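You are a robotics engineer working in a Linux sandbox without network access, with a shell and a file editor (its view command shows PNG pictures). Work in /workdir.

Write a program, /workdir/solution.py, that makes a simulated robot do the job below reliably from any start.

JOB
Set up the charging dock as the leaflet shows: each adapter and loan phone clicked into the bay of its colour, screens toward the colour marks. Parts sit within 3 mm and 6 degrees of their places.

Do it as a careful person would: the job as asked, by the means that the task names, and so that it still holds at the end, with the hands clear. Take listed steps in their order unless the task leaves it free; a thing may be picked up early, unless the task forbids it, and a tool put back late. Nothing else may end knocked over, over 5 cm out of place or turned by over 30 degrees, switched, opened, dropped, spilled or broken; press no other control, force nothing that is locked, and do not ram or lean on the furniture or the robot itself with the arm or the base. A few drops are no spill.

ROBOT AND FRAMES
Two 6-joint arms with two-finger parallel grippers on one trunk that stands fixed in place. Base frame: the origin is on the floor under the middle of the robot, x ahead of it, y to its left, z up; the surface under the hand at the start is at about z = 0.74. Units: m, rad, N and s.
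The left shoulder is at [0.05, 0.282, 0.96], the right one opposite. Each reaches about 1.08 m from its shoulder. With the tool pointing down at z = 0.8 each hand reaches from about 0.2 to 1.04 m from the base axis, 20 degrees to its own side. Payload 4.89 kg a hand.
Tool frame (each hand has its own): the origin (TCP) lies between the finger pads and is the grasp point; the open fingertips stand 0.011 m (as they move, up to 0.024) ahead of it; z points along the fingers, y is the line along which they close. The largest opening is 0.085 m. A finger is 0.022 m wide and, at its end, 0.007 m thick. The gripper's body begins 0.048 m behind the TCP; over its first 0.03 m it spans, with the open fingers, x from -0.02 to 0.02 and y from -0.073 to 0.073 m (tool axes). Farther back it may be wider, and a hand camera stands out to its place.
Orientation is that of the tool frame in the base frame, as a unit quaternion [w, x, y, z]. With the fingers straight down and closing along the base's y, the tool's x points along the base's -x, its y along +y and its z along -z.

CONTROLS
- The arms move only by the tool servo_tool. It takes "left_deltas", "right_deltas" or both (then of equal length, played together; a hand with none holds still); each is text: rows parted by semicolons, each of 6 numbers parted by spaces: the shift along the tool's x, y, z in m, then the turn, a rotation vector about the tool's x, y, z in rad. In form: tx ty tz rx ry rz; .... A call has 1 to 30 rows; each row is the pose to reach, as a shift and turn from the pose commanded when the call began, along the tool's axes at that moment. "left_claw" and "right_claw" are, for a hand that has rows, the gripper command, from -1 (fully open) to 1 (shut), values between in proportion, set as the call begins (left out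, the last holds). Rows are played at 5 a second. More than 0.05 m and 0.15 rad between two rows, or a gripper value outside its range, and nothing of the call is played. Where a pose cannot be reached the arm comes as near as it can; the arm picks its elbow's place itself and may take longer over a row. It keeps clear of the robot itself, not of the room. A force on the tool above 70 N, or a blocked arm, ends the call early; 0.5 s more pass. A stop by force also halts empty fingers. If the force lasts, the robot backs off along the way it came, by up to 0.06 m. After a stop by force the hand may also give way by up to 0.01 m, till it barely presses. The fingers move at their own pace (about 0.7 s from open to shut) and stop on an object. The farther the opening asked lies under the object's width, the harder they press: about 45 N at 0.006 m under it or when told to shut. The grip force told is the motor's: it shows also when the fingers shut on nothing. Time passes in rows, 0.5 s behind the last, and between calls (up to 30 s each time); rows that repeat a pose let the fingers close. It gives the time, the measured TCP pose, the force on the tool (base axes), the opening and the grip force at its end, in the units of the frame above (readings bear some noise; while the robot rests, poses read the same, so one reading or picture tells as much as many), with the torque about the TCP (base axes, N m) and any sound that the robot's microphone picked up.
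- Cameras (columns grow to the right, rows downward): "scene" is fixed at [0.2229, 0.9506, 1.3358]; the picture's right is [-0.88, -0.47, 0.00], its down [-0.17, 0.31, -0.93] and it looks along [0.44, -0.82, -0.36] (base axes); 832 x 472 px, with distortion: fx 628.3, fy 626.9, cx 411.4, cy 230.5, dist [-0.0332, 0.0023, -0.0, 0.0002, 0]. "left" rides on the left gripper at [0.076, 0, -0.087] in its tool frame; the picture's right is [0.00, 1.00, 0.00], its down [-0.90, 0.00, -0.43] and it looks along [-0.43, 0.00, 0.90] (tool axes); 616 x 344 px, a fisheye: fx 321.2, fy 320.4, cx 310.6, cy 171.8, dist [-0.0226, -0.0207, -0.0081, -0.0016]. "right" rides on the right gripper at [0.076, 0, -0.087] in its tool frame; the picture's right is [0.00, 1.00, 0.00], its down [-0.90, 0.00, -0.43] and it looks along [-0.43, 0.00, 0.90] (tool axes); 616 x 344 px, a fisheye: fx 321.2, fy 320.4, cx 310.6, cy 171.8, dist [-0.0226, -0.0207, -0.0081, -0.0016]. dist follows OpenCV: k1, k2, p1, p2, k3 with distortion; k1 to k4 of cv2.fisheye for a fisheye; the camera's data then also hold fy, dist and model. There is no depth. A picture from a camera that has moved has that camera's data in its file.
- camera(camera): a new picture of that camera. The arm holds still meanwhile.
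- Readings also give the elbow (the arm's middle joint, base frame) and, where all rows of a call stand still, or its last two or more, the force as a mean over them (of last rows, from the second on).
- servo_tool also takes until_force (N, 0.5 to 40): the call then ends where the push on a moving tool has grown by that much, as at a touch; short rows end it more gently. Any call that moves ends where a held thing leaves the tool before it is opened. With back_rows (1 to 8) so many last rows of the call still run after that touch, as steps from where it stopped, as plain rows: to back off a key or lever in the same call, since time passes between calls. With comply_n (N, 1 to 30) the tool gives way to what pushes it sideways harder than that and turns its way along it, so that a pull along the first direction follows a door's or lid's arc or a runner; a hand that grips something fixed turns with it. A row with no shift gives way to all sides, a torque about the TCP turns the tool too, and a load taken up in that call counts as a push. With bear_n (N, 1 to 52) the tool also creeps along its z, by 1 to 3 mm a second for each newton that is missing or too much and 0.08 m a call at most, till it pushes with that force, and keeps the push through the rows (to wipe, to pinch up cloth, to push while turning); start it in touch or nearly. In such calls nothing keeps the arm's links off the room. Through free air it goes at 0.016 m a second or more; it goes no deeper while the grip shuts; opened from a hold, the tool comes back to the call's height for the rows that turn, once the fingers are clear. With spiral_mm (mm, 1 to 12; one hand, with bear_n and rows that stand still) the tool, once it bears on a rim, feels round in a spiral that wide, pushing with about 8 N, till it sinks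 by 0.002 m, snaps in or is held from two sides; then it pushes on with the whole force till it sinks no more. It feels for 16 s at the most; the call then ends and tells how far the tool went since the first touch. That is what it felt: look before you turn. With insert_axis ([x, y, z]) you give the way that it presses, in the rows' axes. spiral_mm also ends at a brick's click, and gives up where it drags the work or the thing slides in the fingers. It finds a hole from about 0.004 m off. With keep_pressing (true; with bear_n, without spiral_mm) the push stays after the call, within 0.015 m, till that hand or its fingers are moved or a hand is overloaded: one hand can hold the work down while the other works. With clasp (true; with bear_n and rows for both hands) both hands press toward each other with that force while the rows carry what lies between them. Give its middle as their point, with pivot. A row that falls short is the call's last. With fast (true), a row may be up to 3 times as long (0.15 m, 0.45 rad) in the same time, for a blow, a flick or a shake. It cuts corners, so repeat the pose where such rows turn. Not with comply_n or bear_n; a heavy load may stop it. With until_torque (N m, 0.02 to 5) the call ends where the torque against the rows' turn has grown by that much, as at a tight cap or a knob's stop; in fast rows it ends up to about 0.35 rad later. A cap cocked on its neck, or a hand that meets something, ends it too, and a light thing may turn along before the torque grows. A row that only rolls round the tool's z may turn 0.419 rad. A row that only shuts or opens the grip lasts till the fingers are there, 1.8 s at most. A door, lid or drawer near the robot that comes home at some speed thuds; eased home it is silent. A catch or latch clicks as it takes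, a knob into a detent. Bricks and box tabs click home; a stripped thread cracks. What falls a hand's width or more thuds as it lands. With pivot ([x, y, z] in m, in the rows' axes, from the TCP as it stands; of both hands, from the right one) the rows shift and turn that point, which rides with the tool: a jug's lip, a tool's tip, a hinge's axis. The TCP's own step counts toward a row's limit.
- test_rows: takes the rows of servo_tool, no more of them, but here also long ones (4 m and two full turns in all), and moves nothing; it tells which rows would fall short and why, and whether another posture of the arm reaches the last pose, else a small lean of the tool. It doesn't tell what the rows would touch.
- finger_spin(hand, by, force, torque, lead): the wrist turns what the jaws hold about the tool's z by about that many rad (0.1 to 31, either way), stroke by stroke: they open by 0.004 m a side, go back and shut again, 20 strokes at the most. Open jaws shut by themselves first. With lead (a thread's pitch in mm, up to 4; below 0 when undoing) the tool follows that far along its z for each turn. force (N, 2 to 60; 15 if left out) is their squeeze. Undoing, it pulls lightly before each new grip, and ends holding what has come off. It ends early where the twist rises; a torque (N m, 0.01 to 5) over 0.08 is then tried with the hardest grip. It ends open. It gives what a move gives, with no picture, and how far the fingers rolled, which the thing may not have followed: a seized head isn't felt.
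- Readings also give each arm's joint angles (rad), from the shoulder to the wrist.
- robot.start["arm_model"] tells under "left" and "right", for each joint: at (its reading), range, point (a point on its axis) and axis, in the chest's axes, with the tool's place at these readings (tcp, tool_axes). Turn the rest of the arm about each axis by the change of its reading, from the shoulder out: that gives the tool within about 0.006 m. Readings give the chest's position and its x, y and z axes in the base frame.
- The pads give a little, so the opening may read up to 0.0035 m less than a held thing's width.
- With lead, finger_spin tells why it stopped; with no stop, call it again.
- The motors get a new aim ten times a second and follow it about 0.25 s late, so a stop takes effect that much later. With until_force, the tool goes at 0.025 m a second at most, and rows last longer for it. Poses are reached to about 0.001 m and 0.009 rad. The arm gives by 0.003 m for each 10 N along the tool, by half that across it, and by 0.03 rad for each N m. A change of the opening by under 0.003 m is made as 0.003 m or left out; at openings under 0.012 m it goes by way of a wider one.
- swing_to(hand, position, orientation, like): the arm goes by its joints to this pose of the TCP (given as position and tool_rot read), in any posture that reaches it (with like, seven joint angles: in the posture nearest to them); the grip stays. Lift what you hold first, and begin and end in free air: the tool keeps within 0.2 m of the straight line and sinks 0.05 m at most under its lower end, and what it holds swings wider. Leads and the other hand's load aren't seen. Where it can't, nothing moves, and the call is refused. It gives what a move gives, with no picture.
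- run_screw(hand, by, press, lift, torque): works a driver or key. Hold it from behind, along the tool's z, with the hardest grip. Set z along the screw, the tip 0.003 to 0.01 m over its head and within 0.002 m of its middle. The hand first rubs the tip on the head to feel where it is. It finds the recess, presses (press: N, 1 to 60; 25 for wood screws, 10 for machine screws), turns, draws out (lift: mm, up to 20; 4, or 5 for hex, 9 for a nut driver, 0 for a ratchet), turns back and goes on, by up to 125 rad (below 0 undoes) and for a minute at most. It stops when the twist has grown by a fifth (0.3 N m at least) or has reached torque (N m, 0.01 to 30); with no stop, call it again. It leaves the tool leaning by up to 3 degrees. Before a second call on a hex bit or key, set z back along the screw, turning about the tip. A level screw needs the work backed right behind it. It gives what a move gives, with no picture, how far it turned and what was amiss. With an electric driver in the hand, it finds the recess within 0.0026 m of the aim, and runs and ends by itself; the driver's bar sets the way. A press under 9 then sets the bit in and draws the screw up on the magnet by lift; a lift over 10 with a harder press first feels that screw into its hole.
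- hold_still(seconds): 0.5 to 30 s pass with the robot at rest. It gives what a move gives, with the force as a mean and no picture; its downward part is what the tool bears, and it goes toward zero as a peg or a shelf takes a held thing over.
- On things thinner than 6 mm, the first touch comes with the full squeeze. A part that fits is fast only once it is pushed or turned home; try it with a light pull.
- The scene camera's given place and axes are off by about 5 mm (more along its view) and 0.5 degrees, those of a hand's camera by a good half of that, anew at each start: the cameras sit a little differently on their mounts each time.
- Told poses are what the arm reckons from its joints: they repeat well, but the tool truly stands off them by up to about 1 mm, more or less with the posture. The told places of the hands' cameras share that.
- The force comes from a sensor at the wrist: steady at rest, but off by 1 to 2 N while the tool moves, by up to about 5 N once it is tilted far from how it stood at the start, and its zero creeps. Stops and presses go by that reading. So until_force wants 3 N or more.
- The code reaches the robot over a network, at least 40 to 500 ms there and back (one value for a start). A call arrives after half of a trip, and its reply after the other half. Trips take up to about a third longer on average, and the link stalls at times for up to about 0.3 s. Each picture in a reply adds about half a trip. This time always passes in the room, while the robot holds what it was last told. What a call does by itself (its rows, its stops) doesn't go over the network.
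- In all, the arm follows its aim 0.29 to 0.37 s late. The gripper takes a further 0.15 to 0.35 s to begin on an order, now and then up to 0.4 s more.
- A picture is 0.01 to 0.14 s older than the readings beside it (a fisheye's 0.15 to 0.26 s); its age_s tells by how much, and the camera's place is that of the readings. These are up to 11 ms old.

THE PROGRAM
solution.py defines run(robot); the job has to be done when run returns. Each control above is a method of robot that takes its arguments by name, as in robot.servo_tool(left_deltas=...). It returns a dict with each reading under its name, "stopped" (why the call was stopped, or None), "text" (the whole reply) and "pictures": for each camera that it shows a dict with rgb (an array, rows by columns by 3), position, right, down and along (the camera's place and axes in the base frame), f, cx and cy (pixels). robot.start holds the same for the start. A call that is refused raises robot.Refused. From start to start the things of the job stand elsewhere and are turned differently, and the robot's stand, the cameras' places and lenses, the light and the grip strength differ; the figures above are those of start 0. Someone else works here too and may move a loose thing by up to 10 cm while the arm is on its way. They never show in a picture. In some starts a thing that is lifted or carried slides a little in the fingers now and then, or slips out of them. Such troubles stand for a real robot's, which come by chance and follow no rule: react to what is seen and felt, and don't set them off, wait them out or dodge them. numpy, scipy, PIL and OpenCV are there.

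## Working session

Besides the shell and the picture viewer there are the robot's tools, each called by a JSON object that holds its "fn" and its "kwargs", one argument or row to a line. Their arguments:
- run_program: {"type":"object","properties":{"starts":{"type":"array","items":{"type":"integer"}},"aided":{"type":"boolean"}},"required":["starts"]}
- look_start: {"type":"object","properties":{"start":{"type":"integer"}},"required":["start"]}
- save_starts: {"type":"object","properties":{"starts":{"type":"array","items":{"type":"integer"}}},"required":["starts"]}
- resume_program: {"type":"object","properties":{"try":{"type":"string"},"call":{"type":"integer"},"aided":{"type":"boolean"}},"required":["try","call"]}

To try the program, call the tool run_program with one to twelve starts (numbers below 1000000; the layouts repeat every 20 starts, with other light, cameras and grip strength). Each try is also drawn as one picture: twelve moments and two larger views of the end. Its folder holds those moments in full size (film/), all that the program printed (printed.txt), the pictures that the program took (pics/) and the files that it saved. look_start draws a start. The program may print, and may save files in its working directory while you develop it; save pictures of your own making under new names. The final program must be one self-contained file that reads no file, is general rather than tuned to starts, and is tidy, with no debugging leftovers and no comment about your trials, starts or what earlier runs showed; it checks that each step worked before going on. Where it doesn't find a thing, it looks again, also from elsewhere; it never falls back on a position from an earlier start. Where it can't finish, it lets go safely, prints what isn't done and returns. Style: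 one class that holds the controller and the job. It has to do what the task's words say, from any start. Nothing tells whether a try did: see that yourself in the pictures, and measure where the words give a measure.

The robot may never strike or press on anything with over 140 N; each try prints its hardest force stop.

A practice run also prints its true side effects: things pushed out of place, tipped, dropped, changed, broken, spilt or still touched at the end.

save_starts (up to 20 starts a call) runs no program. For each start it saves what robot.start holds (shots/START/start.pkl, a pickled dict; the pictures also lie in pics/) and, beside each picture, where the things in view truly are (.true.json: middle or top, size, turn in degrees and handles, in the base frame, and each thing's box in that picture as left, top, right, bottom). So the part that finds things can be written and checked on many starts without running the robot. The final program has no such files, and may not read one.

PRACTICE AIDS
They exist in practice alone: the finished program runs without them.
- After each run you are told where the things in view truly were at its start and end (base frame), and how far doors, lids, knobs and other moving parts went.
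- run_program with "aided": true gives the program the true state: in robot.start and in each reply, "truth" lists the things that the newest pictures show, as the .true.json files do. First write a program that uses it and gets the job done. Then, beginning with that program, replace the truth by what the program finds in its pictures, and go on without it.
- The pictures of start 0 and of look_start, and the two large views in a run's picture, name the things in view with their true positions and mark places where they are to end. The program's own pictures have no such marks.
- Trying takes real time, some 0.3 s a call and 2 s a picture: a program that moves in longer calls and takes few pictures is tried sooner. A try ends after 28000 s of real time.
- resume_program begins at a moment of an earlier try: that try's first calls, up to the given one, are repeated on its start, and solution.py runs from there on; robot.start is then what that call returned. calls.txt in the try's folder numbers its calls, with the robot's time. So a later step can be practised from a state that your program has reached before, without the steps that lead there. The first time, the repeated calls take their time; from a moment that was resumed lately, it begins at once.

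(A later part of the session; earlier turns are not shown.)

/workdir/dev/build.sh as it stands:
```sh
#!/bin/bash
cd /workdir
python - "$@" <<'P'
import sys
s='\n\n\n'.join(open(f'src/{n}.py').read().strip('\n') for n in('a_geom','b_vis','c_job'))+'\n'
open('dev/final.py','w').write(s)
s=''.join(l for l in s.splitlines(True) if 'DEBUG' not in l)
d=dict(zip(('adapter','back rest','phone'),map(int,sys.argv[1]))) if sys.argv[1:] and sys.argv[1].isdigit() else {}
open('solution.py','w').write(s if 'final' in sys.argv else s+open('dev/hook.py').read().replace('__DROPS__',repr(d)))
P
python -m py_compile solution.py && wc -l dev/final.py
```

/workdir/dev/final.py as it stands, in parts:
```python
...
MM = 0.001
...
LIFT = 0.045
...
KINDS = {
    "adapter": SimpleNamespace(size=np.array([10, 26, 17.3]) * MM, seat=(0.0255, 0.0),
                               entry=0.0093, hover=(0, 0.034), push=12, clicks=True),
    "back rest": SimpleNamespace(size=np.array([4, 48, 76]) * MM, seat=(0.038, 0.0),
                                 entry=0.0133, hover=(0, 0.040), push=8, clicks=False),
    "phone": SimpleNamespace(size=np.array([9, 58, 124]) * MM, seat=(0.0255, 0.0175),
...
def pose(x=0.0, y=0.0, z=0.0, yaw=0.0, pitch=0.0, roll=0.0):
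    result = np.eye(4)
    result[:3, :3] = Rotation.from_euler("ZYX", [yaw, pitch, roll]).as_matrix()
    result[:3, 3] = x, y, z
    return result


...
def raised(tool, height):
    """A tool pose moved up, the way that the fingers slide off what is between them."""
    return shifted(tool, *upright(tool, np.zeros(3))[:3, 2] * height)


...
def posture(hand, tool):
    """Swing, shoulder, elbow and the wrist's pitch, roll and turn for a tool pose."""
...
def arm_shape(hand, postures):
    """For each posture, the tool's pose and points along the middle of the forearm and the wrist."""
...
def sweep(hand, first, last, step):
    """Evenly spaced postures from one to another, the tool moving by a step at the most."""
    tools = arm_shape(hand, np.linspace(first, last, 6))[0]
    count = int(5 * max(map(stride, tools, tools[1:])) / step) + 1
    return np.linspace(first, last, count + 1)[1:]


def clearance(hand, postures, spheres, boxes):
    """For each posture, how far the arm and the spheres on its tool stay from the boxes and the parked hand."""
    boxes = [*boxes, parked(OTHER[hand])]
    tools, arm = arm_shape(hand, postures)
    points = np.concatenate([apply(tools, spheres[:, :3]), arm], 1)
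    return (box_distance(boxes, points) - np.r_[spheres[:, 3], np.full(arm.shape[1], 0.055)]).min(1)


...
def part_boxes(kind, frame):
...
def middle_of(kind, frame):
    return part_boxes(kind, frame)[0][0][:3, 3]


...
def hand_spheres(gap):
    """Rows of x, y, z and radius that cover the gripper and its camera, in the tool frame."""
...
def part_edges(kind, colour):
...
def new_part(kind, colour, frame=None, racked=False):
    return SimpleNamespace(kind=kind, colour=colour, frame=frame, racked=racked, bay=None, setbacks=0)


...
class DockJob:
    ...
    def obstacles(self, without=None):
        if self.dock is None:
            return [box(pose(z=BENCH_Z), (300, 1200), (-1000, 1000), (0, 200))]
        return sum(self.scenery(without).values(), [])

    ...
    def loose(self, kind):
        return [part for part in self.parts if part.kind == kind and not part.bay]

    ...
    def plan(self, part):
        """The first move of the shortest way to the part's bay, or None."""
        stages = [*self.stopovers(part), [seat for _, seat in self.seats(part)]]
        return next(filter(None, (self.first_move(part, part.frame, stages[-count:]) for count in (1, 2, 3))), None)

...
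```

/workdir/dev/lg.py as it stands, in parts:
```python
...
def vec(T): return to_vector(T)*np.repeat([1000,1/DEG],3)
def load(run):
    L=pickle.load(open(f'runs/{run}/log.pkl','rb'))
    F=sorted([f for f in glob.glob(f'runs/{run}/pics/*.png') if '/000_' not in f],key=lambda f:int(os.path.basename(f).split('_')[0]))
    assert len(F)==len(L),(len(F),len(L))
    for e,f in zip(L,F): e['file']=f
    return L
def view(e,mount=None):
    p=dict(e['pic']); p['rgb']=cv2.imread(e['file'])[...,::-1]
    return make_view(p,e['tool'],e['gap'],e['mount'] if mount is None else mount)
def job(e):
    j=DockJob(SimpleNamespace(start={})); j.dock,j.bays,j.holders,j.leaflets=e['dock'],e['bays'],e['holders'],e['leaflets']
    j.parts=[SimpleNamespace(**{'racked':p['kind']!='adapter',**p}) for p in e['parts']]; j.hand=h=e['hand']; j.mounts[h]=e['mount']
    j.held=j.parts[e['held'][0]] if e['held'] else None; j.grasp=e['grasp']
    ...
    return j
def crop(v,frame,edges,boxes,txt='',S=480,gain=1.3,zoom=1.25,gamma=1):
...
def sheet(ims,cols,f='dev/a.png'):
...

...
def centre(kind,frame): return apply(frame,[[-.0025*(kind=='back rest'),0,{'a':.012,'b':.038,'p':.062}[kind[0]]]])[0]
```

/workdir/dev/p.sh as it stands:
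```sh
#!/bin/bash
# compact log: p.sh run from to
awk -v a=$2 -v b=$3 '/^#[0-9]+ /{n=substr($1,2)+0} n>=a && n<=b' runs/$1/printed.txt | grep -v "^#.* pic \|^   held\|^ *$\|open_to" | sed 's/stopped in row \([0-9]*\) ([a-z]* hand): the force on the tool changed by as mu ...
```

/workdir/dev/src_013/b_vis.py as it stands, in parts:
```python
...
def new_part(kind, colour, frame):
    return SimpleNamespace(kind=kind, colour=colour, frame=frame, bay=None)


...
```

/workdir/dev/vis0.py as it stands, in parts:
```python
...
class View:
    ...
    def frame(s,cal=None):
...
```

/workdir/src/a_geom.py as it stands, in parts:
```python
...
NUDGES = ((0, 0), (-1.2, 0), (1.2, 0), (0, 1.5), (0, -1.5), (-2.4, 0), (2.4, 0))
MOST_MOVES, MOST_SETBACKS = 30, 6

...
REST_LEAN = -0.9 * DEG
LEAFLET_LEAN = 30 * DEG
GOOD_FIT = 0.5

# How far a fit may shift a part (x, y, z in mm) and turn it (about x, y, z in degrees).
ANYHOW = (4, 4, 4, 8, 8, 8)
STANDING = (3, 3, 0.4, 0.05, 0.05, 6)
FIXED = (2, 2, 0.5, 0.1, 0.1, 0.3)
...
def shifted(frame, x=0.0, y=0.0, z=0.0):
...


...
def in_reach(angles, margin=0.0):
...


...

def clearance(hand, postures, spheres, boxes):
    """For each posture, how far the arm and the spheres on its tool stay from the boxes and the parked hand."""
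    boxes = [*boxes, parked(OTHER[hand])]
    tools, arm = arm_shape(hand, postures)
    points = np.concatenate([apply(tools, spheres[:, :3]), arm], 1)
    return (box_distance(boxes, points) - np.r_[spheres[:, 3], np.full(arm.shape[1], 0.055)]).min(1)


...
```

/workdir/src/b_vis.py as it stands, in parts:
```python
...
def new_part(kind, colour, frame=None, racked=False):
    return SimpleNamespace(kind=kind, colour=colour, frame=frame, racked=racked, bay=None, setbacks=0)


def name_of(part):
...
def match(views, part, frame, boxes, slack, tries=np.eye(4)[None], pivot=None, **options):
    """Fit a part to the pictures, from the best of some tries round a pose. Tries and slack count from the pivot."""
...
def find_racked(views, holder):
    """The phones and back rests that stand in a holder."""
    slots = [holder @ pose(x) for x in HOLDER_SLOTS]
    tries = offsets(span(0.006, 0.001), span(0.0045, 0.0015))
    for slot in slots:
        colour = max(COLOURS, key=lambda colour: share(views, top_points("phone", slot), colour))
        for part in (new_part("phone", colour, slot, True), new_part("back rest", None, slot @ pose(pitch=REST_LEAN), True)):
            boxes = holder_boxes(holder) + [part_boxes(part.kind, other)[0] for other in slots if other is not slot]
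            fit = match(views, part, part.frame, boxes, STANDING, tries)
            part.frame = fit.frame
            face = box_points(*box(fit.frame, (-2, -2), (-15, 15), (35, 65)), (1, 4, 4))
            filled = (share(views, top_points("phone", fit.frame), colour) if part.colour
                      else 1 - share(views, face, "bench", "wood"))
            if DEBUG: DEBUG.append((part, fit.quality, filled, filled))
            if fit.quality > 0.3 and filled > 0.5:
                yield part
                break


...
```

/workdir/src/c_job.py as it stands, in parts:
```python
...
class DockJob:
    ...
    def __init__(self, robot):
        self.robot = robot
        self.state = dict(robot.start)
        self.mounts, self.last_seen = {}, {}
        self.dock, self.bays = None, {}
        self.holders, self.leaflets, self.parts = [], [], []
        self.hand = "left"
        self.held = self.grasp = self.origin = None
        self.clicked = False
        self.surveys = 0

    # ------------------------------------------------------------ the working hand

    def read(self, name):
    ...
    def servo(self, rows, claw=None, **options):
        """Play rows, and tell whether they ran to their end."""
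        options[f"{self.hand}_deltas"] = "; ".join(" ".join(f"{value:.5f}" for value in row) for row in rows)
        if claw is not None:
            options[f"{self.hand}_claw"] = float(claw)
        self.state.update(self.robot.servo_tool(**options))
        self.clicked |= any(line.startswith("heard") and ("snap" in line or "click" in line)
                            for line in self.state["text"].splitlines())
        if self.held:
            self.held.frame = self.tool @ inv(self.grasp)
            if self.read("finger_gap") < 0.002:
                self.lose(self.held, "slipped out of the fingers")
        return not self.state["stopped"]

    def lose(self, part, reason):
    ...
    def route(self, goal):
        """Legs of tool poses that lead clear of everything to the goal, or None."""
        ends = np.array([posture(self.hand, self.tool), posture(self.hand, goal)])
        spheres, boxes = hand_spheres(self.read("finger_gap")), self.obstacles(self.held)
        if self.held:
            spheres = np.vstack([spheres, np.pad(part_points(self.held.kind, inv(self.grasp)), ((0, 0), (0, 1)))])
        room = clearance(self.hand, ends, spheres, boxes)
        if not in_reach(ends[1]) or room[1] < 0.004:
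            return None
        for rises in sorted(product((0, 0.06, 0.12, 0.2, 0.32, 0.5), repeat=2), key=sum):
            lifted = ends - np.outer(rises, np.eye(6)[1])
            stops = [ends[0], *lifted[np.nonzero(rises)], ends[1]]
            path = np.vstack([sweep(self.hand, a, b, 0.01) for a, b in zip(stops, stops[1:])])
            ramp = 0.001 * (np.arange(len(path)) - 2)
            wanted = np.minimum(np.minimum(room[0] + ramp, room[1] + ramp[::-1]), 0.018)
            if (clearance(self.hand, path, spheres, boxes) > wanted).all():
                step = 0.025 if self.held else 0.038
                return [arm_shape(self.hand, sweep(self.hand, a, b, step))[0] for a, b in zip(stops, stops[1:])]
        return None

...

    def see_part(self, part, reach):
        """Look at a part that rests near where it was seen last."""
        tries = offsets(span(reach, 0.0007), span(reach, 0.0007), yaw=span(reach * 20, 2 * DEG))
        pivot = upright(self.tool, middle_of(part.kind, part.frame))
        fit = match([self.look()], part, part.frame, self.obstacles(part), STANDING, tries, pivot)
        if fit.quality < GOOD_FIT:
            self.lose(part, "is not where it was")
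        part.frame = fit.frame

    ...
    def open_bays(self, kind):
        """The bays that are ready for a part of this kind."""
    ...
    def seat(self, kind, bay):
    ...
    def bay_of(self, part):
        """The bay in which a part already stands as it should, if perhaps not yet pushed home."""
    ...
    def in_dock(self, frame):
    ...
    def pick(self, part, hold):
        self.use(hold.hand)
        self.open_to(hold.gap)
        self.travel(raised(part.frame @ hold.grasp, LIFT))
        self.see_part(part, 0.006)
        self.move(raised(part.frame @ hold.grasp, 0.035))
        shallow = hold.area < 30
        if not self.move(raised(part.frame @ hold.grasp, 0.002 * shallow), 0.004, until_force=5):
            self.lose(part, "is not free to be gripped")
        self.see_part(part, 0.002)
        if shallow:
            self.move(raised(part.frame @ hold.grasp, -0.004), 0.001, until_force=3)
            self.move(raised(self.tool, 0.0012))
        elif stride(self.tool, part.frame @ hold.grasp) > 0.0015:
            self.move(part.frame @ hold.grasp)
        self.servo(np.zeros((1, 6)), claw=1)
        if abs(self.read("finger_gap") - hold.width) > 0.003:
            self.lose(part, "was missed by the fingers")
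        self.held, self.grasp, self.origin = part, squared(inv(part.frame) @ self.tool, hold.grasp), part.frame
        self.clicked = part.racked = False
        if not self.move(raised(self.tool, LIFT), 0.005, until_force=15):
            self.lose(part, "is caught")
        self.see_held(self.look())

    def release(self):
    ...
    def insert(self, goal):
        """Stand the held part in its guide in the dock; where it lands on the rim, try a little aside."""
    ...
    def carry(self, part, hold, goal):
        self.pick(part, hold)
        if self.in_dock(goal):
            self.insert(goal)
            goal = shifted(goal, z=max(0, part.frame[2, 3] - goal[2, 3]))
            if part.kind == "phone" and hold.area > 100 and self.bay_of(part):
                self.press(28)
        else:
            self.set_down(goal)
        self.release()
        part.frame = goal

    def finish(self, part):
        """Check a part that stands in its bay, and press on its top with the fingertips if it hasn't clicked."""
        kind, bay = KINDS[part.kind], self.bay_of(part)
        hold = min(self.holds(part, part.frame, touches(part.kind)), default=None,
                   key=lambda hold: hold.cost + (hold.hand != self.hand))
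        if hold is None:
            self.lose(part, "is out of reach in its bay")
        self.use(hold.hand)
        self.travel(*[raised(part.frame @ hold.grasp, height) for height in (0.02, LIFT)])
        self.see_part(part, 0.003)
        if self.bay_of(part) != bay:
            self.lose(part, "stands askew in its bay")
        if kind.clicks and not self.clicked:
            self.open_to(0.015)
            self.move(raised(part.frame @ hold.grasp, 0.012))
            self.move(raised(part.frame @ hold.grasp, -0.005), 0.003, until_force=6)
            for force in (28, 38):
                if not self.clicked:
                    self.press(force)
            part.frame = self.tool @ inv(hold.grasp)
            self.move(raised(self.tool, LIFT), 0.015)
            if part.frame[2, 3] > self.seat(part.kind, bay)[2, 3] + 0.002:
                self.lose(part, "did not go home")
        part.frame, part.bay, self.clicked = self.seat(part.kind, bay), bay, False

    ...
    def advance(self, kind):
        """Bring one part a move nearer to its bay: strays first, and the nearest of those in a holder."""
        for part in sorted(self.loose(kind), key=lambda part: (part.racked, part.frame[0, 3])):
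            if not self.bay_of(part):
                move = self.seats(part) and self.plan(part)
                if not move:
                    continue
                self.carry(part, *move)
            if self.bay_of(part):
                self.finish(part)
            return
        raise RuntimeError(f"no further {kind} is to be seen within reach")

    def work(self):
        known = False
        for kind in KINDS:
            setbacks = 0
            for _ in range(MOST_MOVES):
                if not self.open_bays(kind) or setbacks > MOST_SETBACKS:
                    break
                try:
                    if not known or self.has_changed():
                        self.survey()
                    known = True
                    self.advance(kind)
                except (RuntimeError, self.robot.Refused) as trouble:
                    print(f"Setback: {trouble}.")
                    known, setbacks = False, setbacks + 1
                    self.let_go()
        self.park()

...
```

```bash
cd /workdir && dev/p.sh 015_start2 140 147; echo ...; dev/p.sh 015_start2 380 390;  echo ...; dev/p.sh 015_start2 420 490
```

```text
#140 finish l {'uf': 6} [0.765, 0.0056, 0.8] [-1.3, -0.6, 1.8] 0.0148 STOP7  
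#141 press l {'bear_n': 28} [0.7651, 0.0054, 0.7949] [-8.1, 3.2, 29.3] 0.0156  ['heard: snap'] 
#142 finish l  [0.7651, 0.0054, 0.8249] [-0.6, -0.6, 0.1] 0.0148   
#143 travel l  [0.623, 0.0906, 1.0524] [-0.4, -0.7, -0.2] 0.0148   
== PLAN yellow adapter left w 26 gap 38 area 113 cost 0.44 tilts 0 0  0.1s
Setback: there is no free way for the left hand.
#147 release l  [0.6224, 0.0903, 1.0972] [-1.2, -0.4, 0.1] 0.0456   
...
   see_part back rest [ 0.8  0.1 -0.2  0.  -0.   0.5] q 0.86 TRUE [-0.4  0.2  0.8] 1/1
#381 pick r  [0.754, -0.2458, 0.8216] [-0.5, 0.2, 0.4] 0.0597   
#382 pick r {'right_claw': 1.0} [0.7541, -0.2459, 0.8218] [-0.4, 0.1, 0.6] 0.0479   
#383 pick r {'uf': 15} [0.755, -0.2454, 0.8665] [-0.3, 0.1, 0.0] 0.0479   TRUE [-0.3 -0.2  1.1] 1/1
   see_held back rest [-0.4 -0.1 -0.   0.  -0.  -0. ] [0.77 0.8 ]
#385 travel r  [0.6591, -0.0601, 0.8799] [-0.1, -0.1, 0.3] 0.0247 stopped in row 10 (right hand): the held thing left the tool; the commanded  TRUE [ -22.6  -30.  -100.3] 82/0
Setback: the right hand was held up on its way.
#386 travel r  [0.7544, -0.2462, 0.8673] [0.1, 0.4, 0.8] 0.0   TRUE [-117.3  155.7  -89.7] 90/1
   LOSE back rest slipped out of the fingers q 0.80 TRUE [0.7 0.7 0.3] 1/1
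#388 release r  [0.7541, -0.2461, 0.9124] [0.0, 0.2, 0.5] 0.008   
#389 travel r  [0.6066, -0.2307, 1.05] [0.0, 0.3, 0.7] 0.008   
...
   STRAY back rest views 6 spot [-102. -140.   -9.] q 0.78 ([0.635, -0.091, 0.745], -131.0, 90) x [-0.  0.  1.] z [-0.75  0.66 -0.  ] TRUE [ 0.  -0.5  1.1] 90/90
== PLAN back rest right w 48 gap 60 area 50 cost 5.75 tilts 30 60 VIA [  38. -132.    0.   -0.   -0.  180.] 1.5s
#422 travel r  [0.6269, -0.0836, 0.809] [-0.1, 0.0, -0.4] 0.06   
   see_part back rest [-0.4 -0.6  0.2 -0.4  0.  -0. ] q 0.73 TRUE [ 0.4 -0.3  1.5] 90/90
#424 pick r  [0.6267, -0.0832, 0.7994] [0.0, -0.2, 0.5] 0.06   
#425 pick r {'uf': 5} [0.6274, -0.084, 0.7645] [0.3, -0.7, 0.3] 0.06   
   see_part back rest [-0.6  0.3  0.1  0.2 -0.  -0. ] q 0.81 TRUE [ 0.4 -0.5  2.1] 90/90
#427 pick r {'right_claw': 1.0} [0.6273, -0.0839, 0.7647] [0.3, -0.7, 0.3] 0.0479   
#428 pick r {'uf': 15} [0.6272, -0.0839, 0.8095] [0.2, -0.5, -0.2] 0.0479   TRUE [ 0.5 -0.5  1.4] 90/90
   see_held back rest [-0.  -0.1  0.1  0.   0.   0. ] [0.81 0.81]
#430 travel r  [0.6571, -0.0536, 0.8414] [1.1, -1.0, -0.5] 0.0479   TRUE [-2.2 -0.6 -0.2] 13/13
#431 travel r  [0.6533, -0.0539, 0.8484] [1.0, -1.2, -0.3] 0.0479   TRUE [-2.1 -0.1 -0.5] 0/0
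#432 travel r  [0.6487, -0.0562, 0.8216] [0.5, -1.1, 0.3] 0.0479   TRUE [-1.6  0.1  0.2] 1/0
   see_held back rest [-1.   0.2 -1.2  0.   1.3 -0. ] [0.54 0.5 ]
#434 travel r  [0.7604, -0.0821, 0.8757] [1.1, -1.0, -0.1] 0.0479   TRUE [-2.1  0.2  0.7] 1/0
#435 travel r  [0.7569, -0.0824, 0.843] [0.7, -0.9, 0.6] 0.0479   TRUE [-1.5 -0.4  0.6] 2/0
   see_held back rest [ 0.2  0.2 -0.  -0.  -0.  -0. ] [0.56 0.52]
   see_dock [-0.4  0.2  0.  -0.   0.   0. ] 1.00
#437 insert r {'uf': 6} [0.7568, -0.0825, 0.8223] [0.5, -0.6, 0.2] 0.0479   TRUE [-1.3 -0.4  1.2] 1/0
   see_held back rest [-0. -0.  0. -0.  0.  0.] [0.5  0.54]
   see_dock [-0.2  0.4  0.2 -0.1  0.   0. ] 1.00
#439 insert r {'uf': 6} [0.7579, -0.0819, 0.8193] [0.9, -0.9, 0.3] 0.0479   TRUE [-1.4  0.2  1.2] 1/0
#440 insert r {'uf': 8} [0.758, -0.082, 0.8175] [1.2, -0.5, 1.9] 0.0479 STOP6TRUE [-1.5  0.3  0.9] 1/0
#441 insert r  [0.7577, -0.082, 0.8288] [0.7, -0.9, 0.1] 0.0479   TRUE [-1.2  0.3  0.7] 1/0
   see_held back rest [-0. -0.  0.  0.  0.  0.] [0.6  0.54]
   see_dock [-0.1  0.3  0.1 -0.1  0.   0.1] 1.00
#443 insert r {'uf': 6} [0.7562, -0.0815, 0.8234] [1.1, -1.1, -0.3] 0.0479   TRUE [-1.7 -0.2  1. ] 1/0
   see_held back rest [ 0.3 -0.   0.  -0.   0.   0. ] [0.64 0.52]
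   see_dock [-0.6  0.4 -0.2 -0.1  0.   0.2] 1.00
#445 insert r {'uf': 6} [0.7567, -0.0826, 0.818] [1.2, -1.5, 0.1] 0.0479   TRUE [-0.9 -0.2  0.5] 2/1
#446 insert r {'uf': 8} [0.7563, -0.0825, 0.8177] [1.8, -1.2, 1.9] 0.0479 STOP6TRUE [-1.6 -0.3  0.7] 1/0
#447 insert r  [0.7563, -0.0823, 0.8292] [0.9, -1.1, -0.1] 0.0479   TRUE [-1.6 -0.6  1.2] 1/0
   see_held back rest [ 0.   0.2  0.   0.   0.  -0. ] [0.48 0.62]
   see_dock [-0.3  0.1 -0.  -0.1  0.   0.2] 1.00
#449 insert r {'uf': 6} [0.7588, -0.0826, 0.8228] [0.7, -1.3, 0.4] 0.0479   TRUE [-1.  -0.1  0.7] 1/0
   see_held back rest [ 0.  -0.1  0.  -0.   0.   0. ] [0.56 0.56]
   see_dock [-0.4  0.4  0.2 -0.1  0.   0.2] 1.00
#451 insert r {'uf': 6} [0.7585, -0.0827, 0.8187] [1.3, -1.3, 0.0] 0.0479   TRUE [-0.7  0.   0.8] 1/0
#452 insert r {'uf': 8} [0.7586, -0.0822, 0.8176] [1.7, -1.3, 1.5] 0.0479 STOP6TRUE [-0.8  0.6  0.8] 1/0
#453 insert r  [0.7583, -0.0822, 0.8289] [1.0, -1.5, -0.5] 0.0479   TRUE [-1.5  0.6  0.5] 1/0
   see_held back rest [0.1 0.1 0.  0.  0.  0. ] [0.58 0.75]
   see_dock [-0.4  0.4  0.1 -0.1  0.   0.1] 1.00
#455 insert r {'uf': 6} [0.7575, -0.0803, 0.8228] [1.0, -1.0, -0.1] 0.0479   TRUE [-0.7 -0.2  0.6] 1/0
   see_held back rest [-0.  -0.1  0.  -0.   0.   0. ] [0.56 0.74]
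   see_dock [-0.3  0.4  0.1 -0.1  0.   0.2] 1.00
#457 insert r {'uf': 6} [0.7576, -0.0804, 0.8188] [0.9, -0.6, 0.0] 0.0479   TRUE [-1.7  0.5  0.7] 2/0
#458 insert r {'uf': 8} [0.7579, -0.0803, 0.8179] [1.3, -0.6, 2.0] 0.0479 STOP7TRUE [-1.1  0.3  0.5] 1/0
#459 insert r  [0.7585, -0.0807, 0.8292] [0.8, -1.1, -0.2] 0.0479   TRUE [-0.6 -0.2  1.2] 1/0
   see_held back rest [ 0.1  0.1  0.   0.   0.  -0. ] [0.67 0.75]
   see_dock [-0.3  0.3  0.1 -0.1  0.   0.2] 1.00
#461 insert r {'uf': 6} [0.7577, -0.0833, 0.823] [0.5, -0.8, -0.1] 0.0479   TRUE [-0.7 -0.3  0.5] 2/0
   see_held back rest [ 0.   0.1  0.   0.   0.  -0. ] [0.62 0.72]
   see_dock [-0.4  0.2  0.1 -0.1  0.   0.1] 1.00
#463 insert r {'uf': 6} [0.7579, -0.0833, 0.8183] [1.2, -0.9, 0.3] 0.0479   TRUE [-0.9  0.9  1. ] 1/0
#464 insert r {'uf': 8} [0.7576, -0.0834, 0.8176] [0.9, -1.0, 2.3] 0.0479 STOP6TRUE [-0.7 -0.   0.6] 1/0
#465 insert r  [0.7574, -0.0836, 0.8288] [0.4, -1.1, 0.0] 0.0479   TRUE [-1.4  0.2  0.5] 1/0
   see_held back rest [ 0.1 -0.1  0.   0.   0.   0. ] [0.6  0.52]
   see_dock [-0.5  0.2  0.1 -0.1 -0.   0.2] 1.00
#467 insert r {'uf': 6} [0.7558, -0.0821, 0.8232] [1.0, -1.3, 0.0] 0.0479   TRUE [-0.7  0.4  0.1] 1/0
   see_held back rest [ 0.1  0.  -0.   0.  -0.  -0. ] [0.7  0.74]
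   see_dock [-0.1  0.1  0.  -0.1  0.   0.1] 1.00
#469 insert r {'uf': 6} [0.7558, -0.0822, 0.8188] [1.1, -1.0, 0.1] 0.0479   TRUE [-0.6  0.4  0.5] 1/0
#470 insert r {'uf': 8} [0.7558, -0.082, 0.8174] [1.3, -0.9, 1.5] 0.0479 STOP6TRUE [-0.6  0.4  0.9] 1/0
#471 insert r  [0.7558, -0.082, 0.8296] [0.4, -1.2, -0.5] 0.0479   TRUE [-0.5  0.4  0.9] 2/0
   see_held back rest [ 0.  -0.1  0.   0.   0.   0. ] [0.58 0.75]
   see_dock [-0.2  0.5  0.3 -0.1  0.   0.1] 1.00
#473 insert r {'uf': 6} [0.7602, -0.0823, 0.8226] [0.6, -1.1, 0.4] 0.0479   TRUE [-0.9  0.6  0.8] 2/0
   see_held back rest [ 0.2 -0.   0.   0.   0.   0. ] [0.72 0.72]
   see_dock [-0.5  0.4  0.2 -0.1 -0.   0.2] 1.00
#475 insert r {'uf': 6} [0.7608, -0.0818, 0.8186] [1.0, -1.1, 0.1] 0.0479   TRUE [-0.5 -0.   0.6] 1/0
#476 insert r {'uf': 8} [0.7606, -0.0823, 0.8025] [1.4, -0.6, 1.9] 0.0479 STOP16TRUE [-1.2  0.4  0.7] 1/0
#478 release r  [0.7604, -0.0825, 0.8474] [1.2, -1.0, -0.2] 0.0559   
#479 travel r  [0.7635, -0.0814, 0.8788] [1.0, -0.8, 0.3] 0.0559   
#480 travel r  [0.6218, 0.0102, 1.0524] [0.3, 0.9, 0.6] 0.0559   
== PLAN back rest right w 48 gap 60 area 109 cost 0.71 tilts 0 0  0.0s
#483 travel r  [0.7762, -0.0836, 0.8693] [0.1, 0.8, 0.8] 0.06   
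   see_part back rest [2.1 0.5 0.  0.  0.  0.1] q 0.54 TRUE [4.3 1.3 0.2] 2/0
#485 pick r  [0.7744, -0.0829, 0.859] [-0.3, 0.7, 0.4] 0.06   
#486 pick r {'uf': 5} [0.7739, -0.0834, 0.8236] [-0.2, 0.2, 0.6] 0.06   
   LOSE back rest is not where it was q 0.37 TRUE [4.3 1.3 0.2] 2/0
Setback: the back rest is not where it was.
#489 release r  [0.7738, -0.0834, 0.8686] [-0.1, 0.5, 0.3] 0.068   
#490 travel r  [0.6362, -0.2597, 1.0506] [0.2, 1.2, 0.9] 0.068   
```

```bash
cd /workdir && cat > dev/ov.py <<'P'
from lg import *
# ov.py run kind n1 n2 ... : overlay the believed pose (as in the next log entry) on pictures
run,kind=sys.argv[1],{'a':'adapter','b':'back rest','p':'phone'}[sys.argv[2]]
L=load(run); ims=[]
for n in map(int,sys.argv[3:]):
    i=min(range(len(L)),key=lambda i:abs(L[i]['n']-n)); e=L[i]; j=job(e); v=view(e)
    st=next((x['stray'] for x in L[i:i+6] if 'stray' in x),None) if 'search' in e['tag'] else None
    if st: p=new_part(st[1],st[2],st[4] if st[4] is not None else pose(*st[3])@pose(z=-KINDS[kind].size[2]/2))
    else: p=j.held or min([p for p in j.parts if p.kind==kind],key=lambda p:norm(middle_of(kind,p.frame)-(e['tool']@pose(z=.04))[:3,3]))
    ims.append(crop(v,p.frame,part_edges(kind,p.colour),j.obstacles(p)+part_boxes(kind,p.frame),f"{e['n']} {e['tag'][-1]}",S=400,gain=1.1,zoom=1.4))
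sheet(ims,min(4,len(ims)) if len(ims)!=6 else 3)
P
python dev/ov.py 015_start2 b 416 420 426 433 436 474 484 487
```

```text
(no output)
```

View /workdir/dev/a.png

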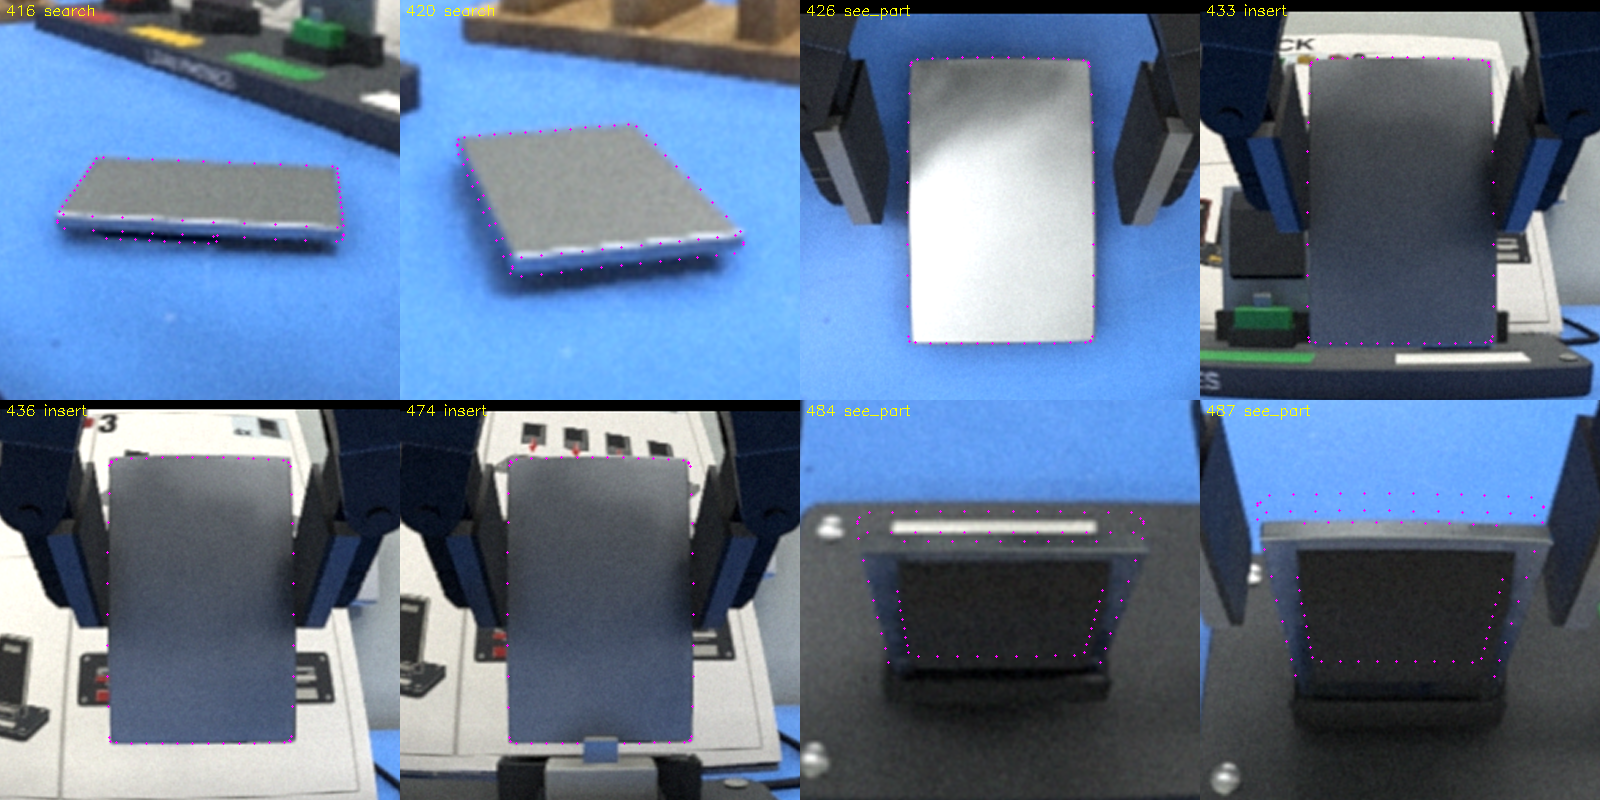

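```bash
cd /workdir && cat > dev/t15.py <<'P'
from lg import *
L=load('015_start2'); e=[e for e in L if e['n']==144][0]; j=job(e)
p=j.loose('adapter')[0]; h,g=j.plan(p); j.state['left_finger_gap']=h.gap
goal=raised(p.frame@h.grasp,LIFT); print(vec(goal),posture('left',goal),posture('left',j.tool))
ends=np.array([posture('left',j.tool),posture('left',goal)]); sp=hand_spheres(h.gap); B=j.obstacles()
print(clearance('left',ends,sp,B))
for r in (0,.06,.12,.2,.32,.5):
    l=ends[1]-r*np.eye(6)[1]; print(r,arm_shape('left',l[None])[0][0,:3,3],clearance('left',l[None],sp,B)*1000,clearance('left',sweep('left',ends[0],l,.01),sp,B).min()*1000)
for e in L:
    t=[x for x in e['truth'] or [] if x['name']=='back rest' and x['centre'][2]>.7915 and x['centre'][2]<.793]
    if t and 'finish' in e['tag']: print(e['n'],[(x['centre'],x['tilt']) for x in t])
P
python dev/t15.py; grep -A1 "pic.*finish" runs/015_start0/printed.txt | grep see_part
```

```text
[ 898.27  333.34  813.83 -176.52   35.2    -0.  ] [ 0.06  1.02  0.89 -0.    0.    2.69] [-0.31  0.39  1.31  0.06 -0.02  0.31]
[0.23 0.01]
0 [0.9  0.33 0.81] [10.15] -33.84450216753779
0.06 [0.89 0.33 0.86] [7.88] -18.563338508659168
0.12 [0.88 0.33 0.9 ] [10.68] 4.371048183077267
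0.2 [0.86 0.33 0.96] [42.98] 42.975675039994584
0.32 [0.83 0.33 1.04] [89.42] 89.41570873015236
0.5 [0.76 0.33 1.15] [157.51] 157.50704324894292
322 [([0.775, 0.182, 0.792], 0)]
348 [([0.775, 0.182, 0.792], 0), ([0.774, 0.094, 0.792], 0)]
372 [([0.775, 0.182, 0.792], 0), ([0.774, 0.094, 0.792], 0), ([0.774, 0.006, 0.792], 0)]
547 [([0.775, 0.182, 0.792], 0), ([0.774, 0.094, 0.792], 0), ([0.774, 0.006, 0.792], 0), ([0.774, -0.082, 0.792], 1)]
573 [([0.775, 0.182, 0.792], 0), ([0.774, 0.094, 0.792], 0), ([0.775, 0.006, 0.792], 0), ([0.774, -0.082, 0.792], 1)]
598 [([0.775, 0.182, 0.792], 0), ([0.774, 0.094, 0.792], 0), ([0.775, 0.006, 0.792], 0), ([0.774, -0.082, 0.792], 1)]
623 [([0.775, 0.182, 0.792], 0), ([0.774, 0.094, 0.792], 0), ([0.775, 0.006, 0.792], 0), ([0.775, -0.082, 0.792], 0)]
#85 pic right ['finish', 'see_part']
   see_part green adapter [ 0.  -0.5  0.1  0.   0.  -1.7] q 0.77 TRUE [ 0.1  0.8 -0.2] 0/0
#113 pic left ['finish', 'see_part']
   see_part red adapter [ 0.3 -0.4  0.1  0.   0.  -0.9] q 0.70 TRUE [-0.5  0.7 -0.7] 0/0
#141 pic left ['finish', 'see_part']
   see_part yellow adapter [-0.2 -0.3  0.2 -0.  -0.  -0. ] q 0.76 TRUE [ 0.2  0.5 -0.9] 0/0
#188 pic right ['finish', 'see_part']
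   see_part white adapter [ 0.1  0.   0.1  0.  -0.   0.3] q 0.96 TRUE [ 0.2  0.3 -0.3] 0/0
#219 pic left ['finish', 'see_part']
   see_part back rest [-0.6  0.3 -0.1  0.  -0.  -0.2] q 0.78 TRUE [-0.6  0.1 -0.2] 0/0
#245 pic right ['finish', 'see_part']
   see_part back rest [-1.7  0.6 -0.3  0.  -0.   0.2] q 0.70 TRUE [ 0.7 -0.3  0.2] 0/0
#270 pic right ['finish', 'see_part']
   see_part back rest [-2.1  0.  -0.1 -0.  -0.   0. ] q 0.69 TRUE [1.2 0.3 0.2] 1/0
#296 pic right ['finish', 'see_part']
   see_part back rest [-1.1 -0.2 -0.2  0.  -0.  -0.4] q 0.69 TRUE [0.3 0.6 0.5] 0/0
#322 pic left ['finish', 'see_part']
   see_part green phone [-0.5  0.8 -0.7  0.  -0.   0.8] q 0.84 TRUE [ 0.6 -0.4 -0.5] 0/0
#345 pic left ['finish', 'see_part']
   see_part red phone [-0.1  0.7 -0.4  0.  -0.   0.2] q 0.68 TRUE [-0.1 -0.3 -0.8] 0/0
#371 pic right ['finish', 'see_part']
   see_part white phone [-0.8  0.1 -0.4  0.  -0.   1.9] q 0.56 TRUE [ 1.1  0.3 -0.8] 0/0
#397 pic left ['finish', 'see_part']
   see_part yellow phone [-0.1  0.3 -0.5 -0.  -0.  -0.6] q 0.81 TRUE [ 0.   0.1 -0.5] 0/0
```

```bash
cd /workdir && grep -h "left the tool" runs/01*/printed.txt | head -2 | cut -c1-200; grep -rh "left the tool" runs/015_start2/calls.txt | cut -c1-300; python - <<'P'
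def rep(f,*pairs):
    s=open(f).read()
    for a,b in pairs:
        assert s.count(a)==1,(s.count(a),a)
        s=s.replace(a,b)
    open(f,'w').write(s)
open('dev/rep.py','w').write('''def rep(f,*pairs):
    f={'a':'src/a_geom.py','b':'src/b_vis.py','c':'src/c_job.py','h':'dev/hook.py'}.get(f,f)
    s=open(f).read()
    for a,b in zip(pairs[::2],pairs[1::2]):
        assert s.count(a)==1,(s.count(a),a)
        s=s.replace(a,b)
    open(f,'w').write(s)
''')
import sys; sys.path.insert(0,'dev')
from rep import rep
rep('a','STANDING = (3, 3, 0.4, 0.05, 0.05, 6)','STANDING = (3, 3, 0.1, 0.05, 0.05, 6)',
'MOST_MOVES, MOST_SETBACKS = 30, 6','MOST_MOVES, MOST_SETBACKS = 30, 5',
'''def clearance(hand,''','''def ways_up(hand, tool):
    """Lists of postures that lead up from a tool pose, the shortest first."""
    start, over, shoulder = posture(hand, tool), posture(hand, shifted(tool, z=0.08)), np.eye(6)[1]
    ways = [[start]] + [[start, start - rise * shoulder] for rise in (0.06, 0.12, 0.2, 0.32, 0.5)]
    return ways + [[start, over, over - 0.2 * shoulder]] if in_reach(over) else ways


def clearance(hand,''')
rep('b',', bay=None, setbacks=0)',', bay=None)')
rep('c','''        for rises in sorted(product((0, 0.06, 0.12, 0.2, 0.32, 0.5), repeat=2), key=sum):
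            lifted = ends - np.outer(rises, np.eye(6)[1])
            stops = [ends[0], *lifted[np.nonzero(rises)], ends[1]]
''','''        ways = [up + down[::-1] for up, down in product(ways_up(self.hand, self.tool), ways_up(self.hand, goal))]
        ways.sort(key=lambda stops: len(stops) + 20 * abs(np.diff(stops, axis=0)[:, 1]).sum())
        for margin, stops in product((0.018, 0.006), ways):
''','room[1] + ramp[::-1]), 0.018)','room[1] + ramp[::-1]), margin)',
'''            if self.read("finger_gap") < 0.002:''','''            if self.read("finger_gap") < 0.002 or "left the tool" in (self.state["stopped"] or ""):''',
'''    def see_part(self, part, reach):
        """Look at a part that rests near where it was seen last."""
''','''    def see_part(self, part, reach, least=GOOD_FIT):
        """Look at a part that rests near where it was seen last."""
''','''        if fit.quality < GOOD_FIT:
            self.lose(part, "is not where''','''        if fit.quality < least:
            self.lose(part, "is not where''',
'self.see_part(part, 0.006)','self.see_part(part, 0.002 if self.in_dock(part.frame) else 0.006)',
'self.see_part(part, 0.003)','self.see_part(part, 0.003, FAIR_FIT)',
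'self.see_part(part, 0.002)\n','self.see_part(part, 0.002, FAIR_FIT)\n',
'''        self.release()
        part.frame = goal
''','''        self.release()
        part.frame = goal @ pose(pitch=REST_LEAN * (part.kind == "back rest" and self.in_dock(goal)))
''',
'''        self.surveys = 0
''','''        self.surveys = 0
        self.setbacks, self.errand = Counter(), None
''',
'''        """Bring one part a move nearer to its bay: strays first, and the nearest of those in a holder."""
        for part in sorted(self.loose(kind), key=lambda part: (part.racked, part.frame[0, 3])):
            if not self.bay_of(part):
''','''        """Bring one part a move nearer to its bay: strays first, then the nearest in a holder, troublesome ones last."""
        for part in sorted(self.loose(kind), key=lambda part: (
                self.setbacks[name_of(part), part.racked] // 2, part.racked, part.frame[0, 3])):
            self.errand = name_of(part), part.racked
            if not self.bay_of(part):
''',
'''        raise RuntimeError(f"no further''','''        self.errand = kind
        raise RuntimeError(f"no further''',
'''            setbacks = 0
            for _ in range(MOST_MOVES):
                if not self.open_bays(kind) or setbacks > MOST_SETBACKS:
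                    break
                try:
''','''            self.setbacks.clear()
            for _ in range(MOST_MOVES):
                if not self.open_bays(kind) or self.setbacks[self.errand] > MOST_SETBACKS:
                    break
                try:
''','''                    known, setbacks = False, setbacks + 1
''','''                    self.setbacks[self.errand] += 1
                    known = False
''')
rep('a','GOOD_FIT = 0.5\n','GOOD_FIT, FAIR_FIT = 0.5, 0.33\n')
rep('b','fit.quality > 0.3 and','fit.quality > FAIR_FIT and')
P
dev/build.sh 211; python - <<'P'
import sys; sys.path.insert(0,'dev')
from lg import *
L=load('015_start2'); e=[e for e in L if e['n']==144][0]; j=job(e)
p=j.loose('adapter')[0]; h,g=j.plan(p); j.state['left_finger_gap']=h.gap
t=time.time(); print([l[-1][:3,3] for l in j.route(raised(p.frame@h.grasp,LIFT))],time.time()-t)
for n in (484,487):
    e=[e for e in L if e['n']==n][0]; j=job(e); p=j.loose('back rest')[0]; j.look=lambda:view(e)
    p.frame=j.seat('back rest','white')@pose(yaw=np.pi)@pose(pitch=REST_LEAN) if n==484 else F
    j.see_part(p,.002,0); F=p.frame; print(centre('back rest',F)*1000, match([view(e)],p,F,j.obstacles(p),STANDING).quality)
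P
```

```text
#52 75.9 travel l  [0.7579, 0.1816, 0.8257] [-1.0, -0.8, 0.7] 0.0 stopped in row 14 (left hand): the held thing left the tool; the commanded  
#113 175.6 travel l  [0.848, 0.024, 0.8566] [0.0, 0.2, 0.0] 0.0 stopped in row 8 (left hand): the held thing left the tool; the commanded p  TRUE [-20.92  41.67 -73.19] 0
1343 dev/final.py
[array([0.86, 0.33, 0.96]), array([0.9 , 0.33, 0.81])] 2.018423080444336
[776.09 -80.68 791.77] 0.55
[778.19 -82.89 791.76] 0.31645569620253167
```

```bash
cd /workdir && python - <<'P'
import sys; sys.path.insert(0,'dev')
from rep import rep
rep('c','''        return frame[2, 3] > self.dock[2, 3] - MM and frame[2, 2] > 0.9
''','''        x, y, z = (inv(self.dock) @ frame)[:3, 3]
        return 0.02 < x < 0.043 and abs(y) < 0.15 and z > -0.004 and frame[2, 2] > 0.9
''','''        self.see_part(part, 0.002 if self.in_dock(part.frame) else 0.006)
''','''        guided = self.in_dock(part.frame)
        if not guided:
            self.see_part(part, 0.006)
''','''        self.see_part(part, 0.002, FAIR_FIT)
''','''        if not guided:
            self.see_part(part, 0.002, FAIR_FIT)
''')
P
dev/build.sh 211
```

```text
1347 dev/final.py
```

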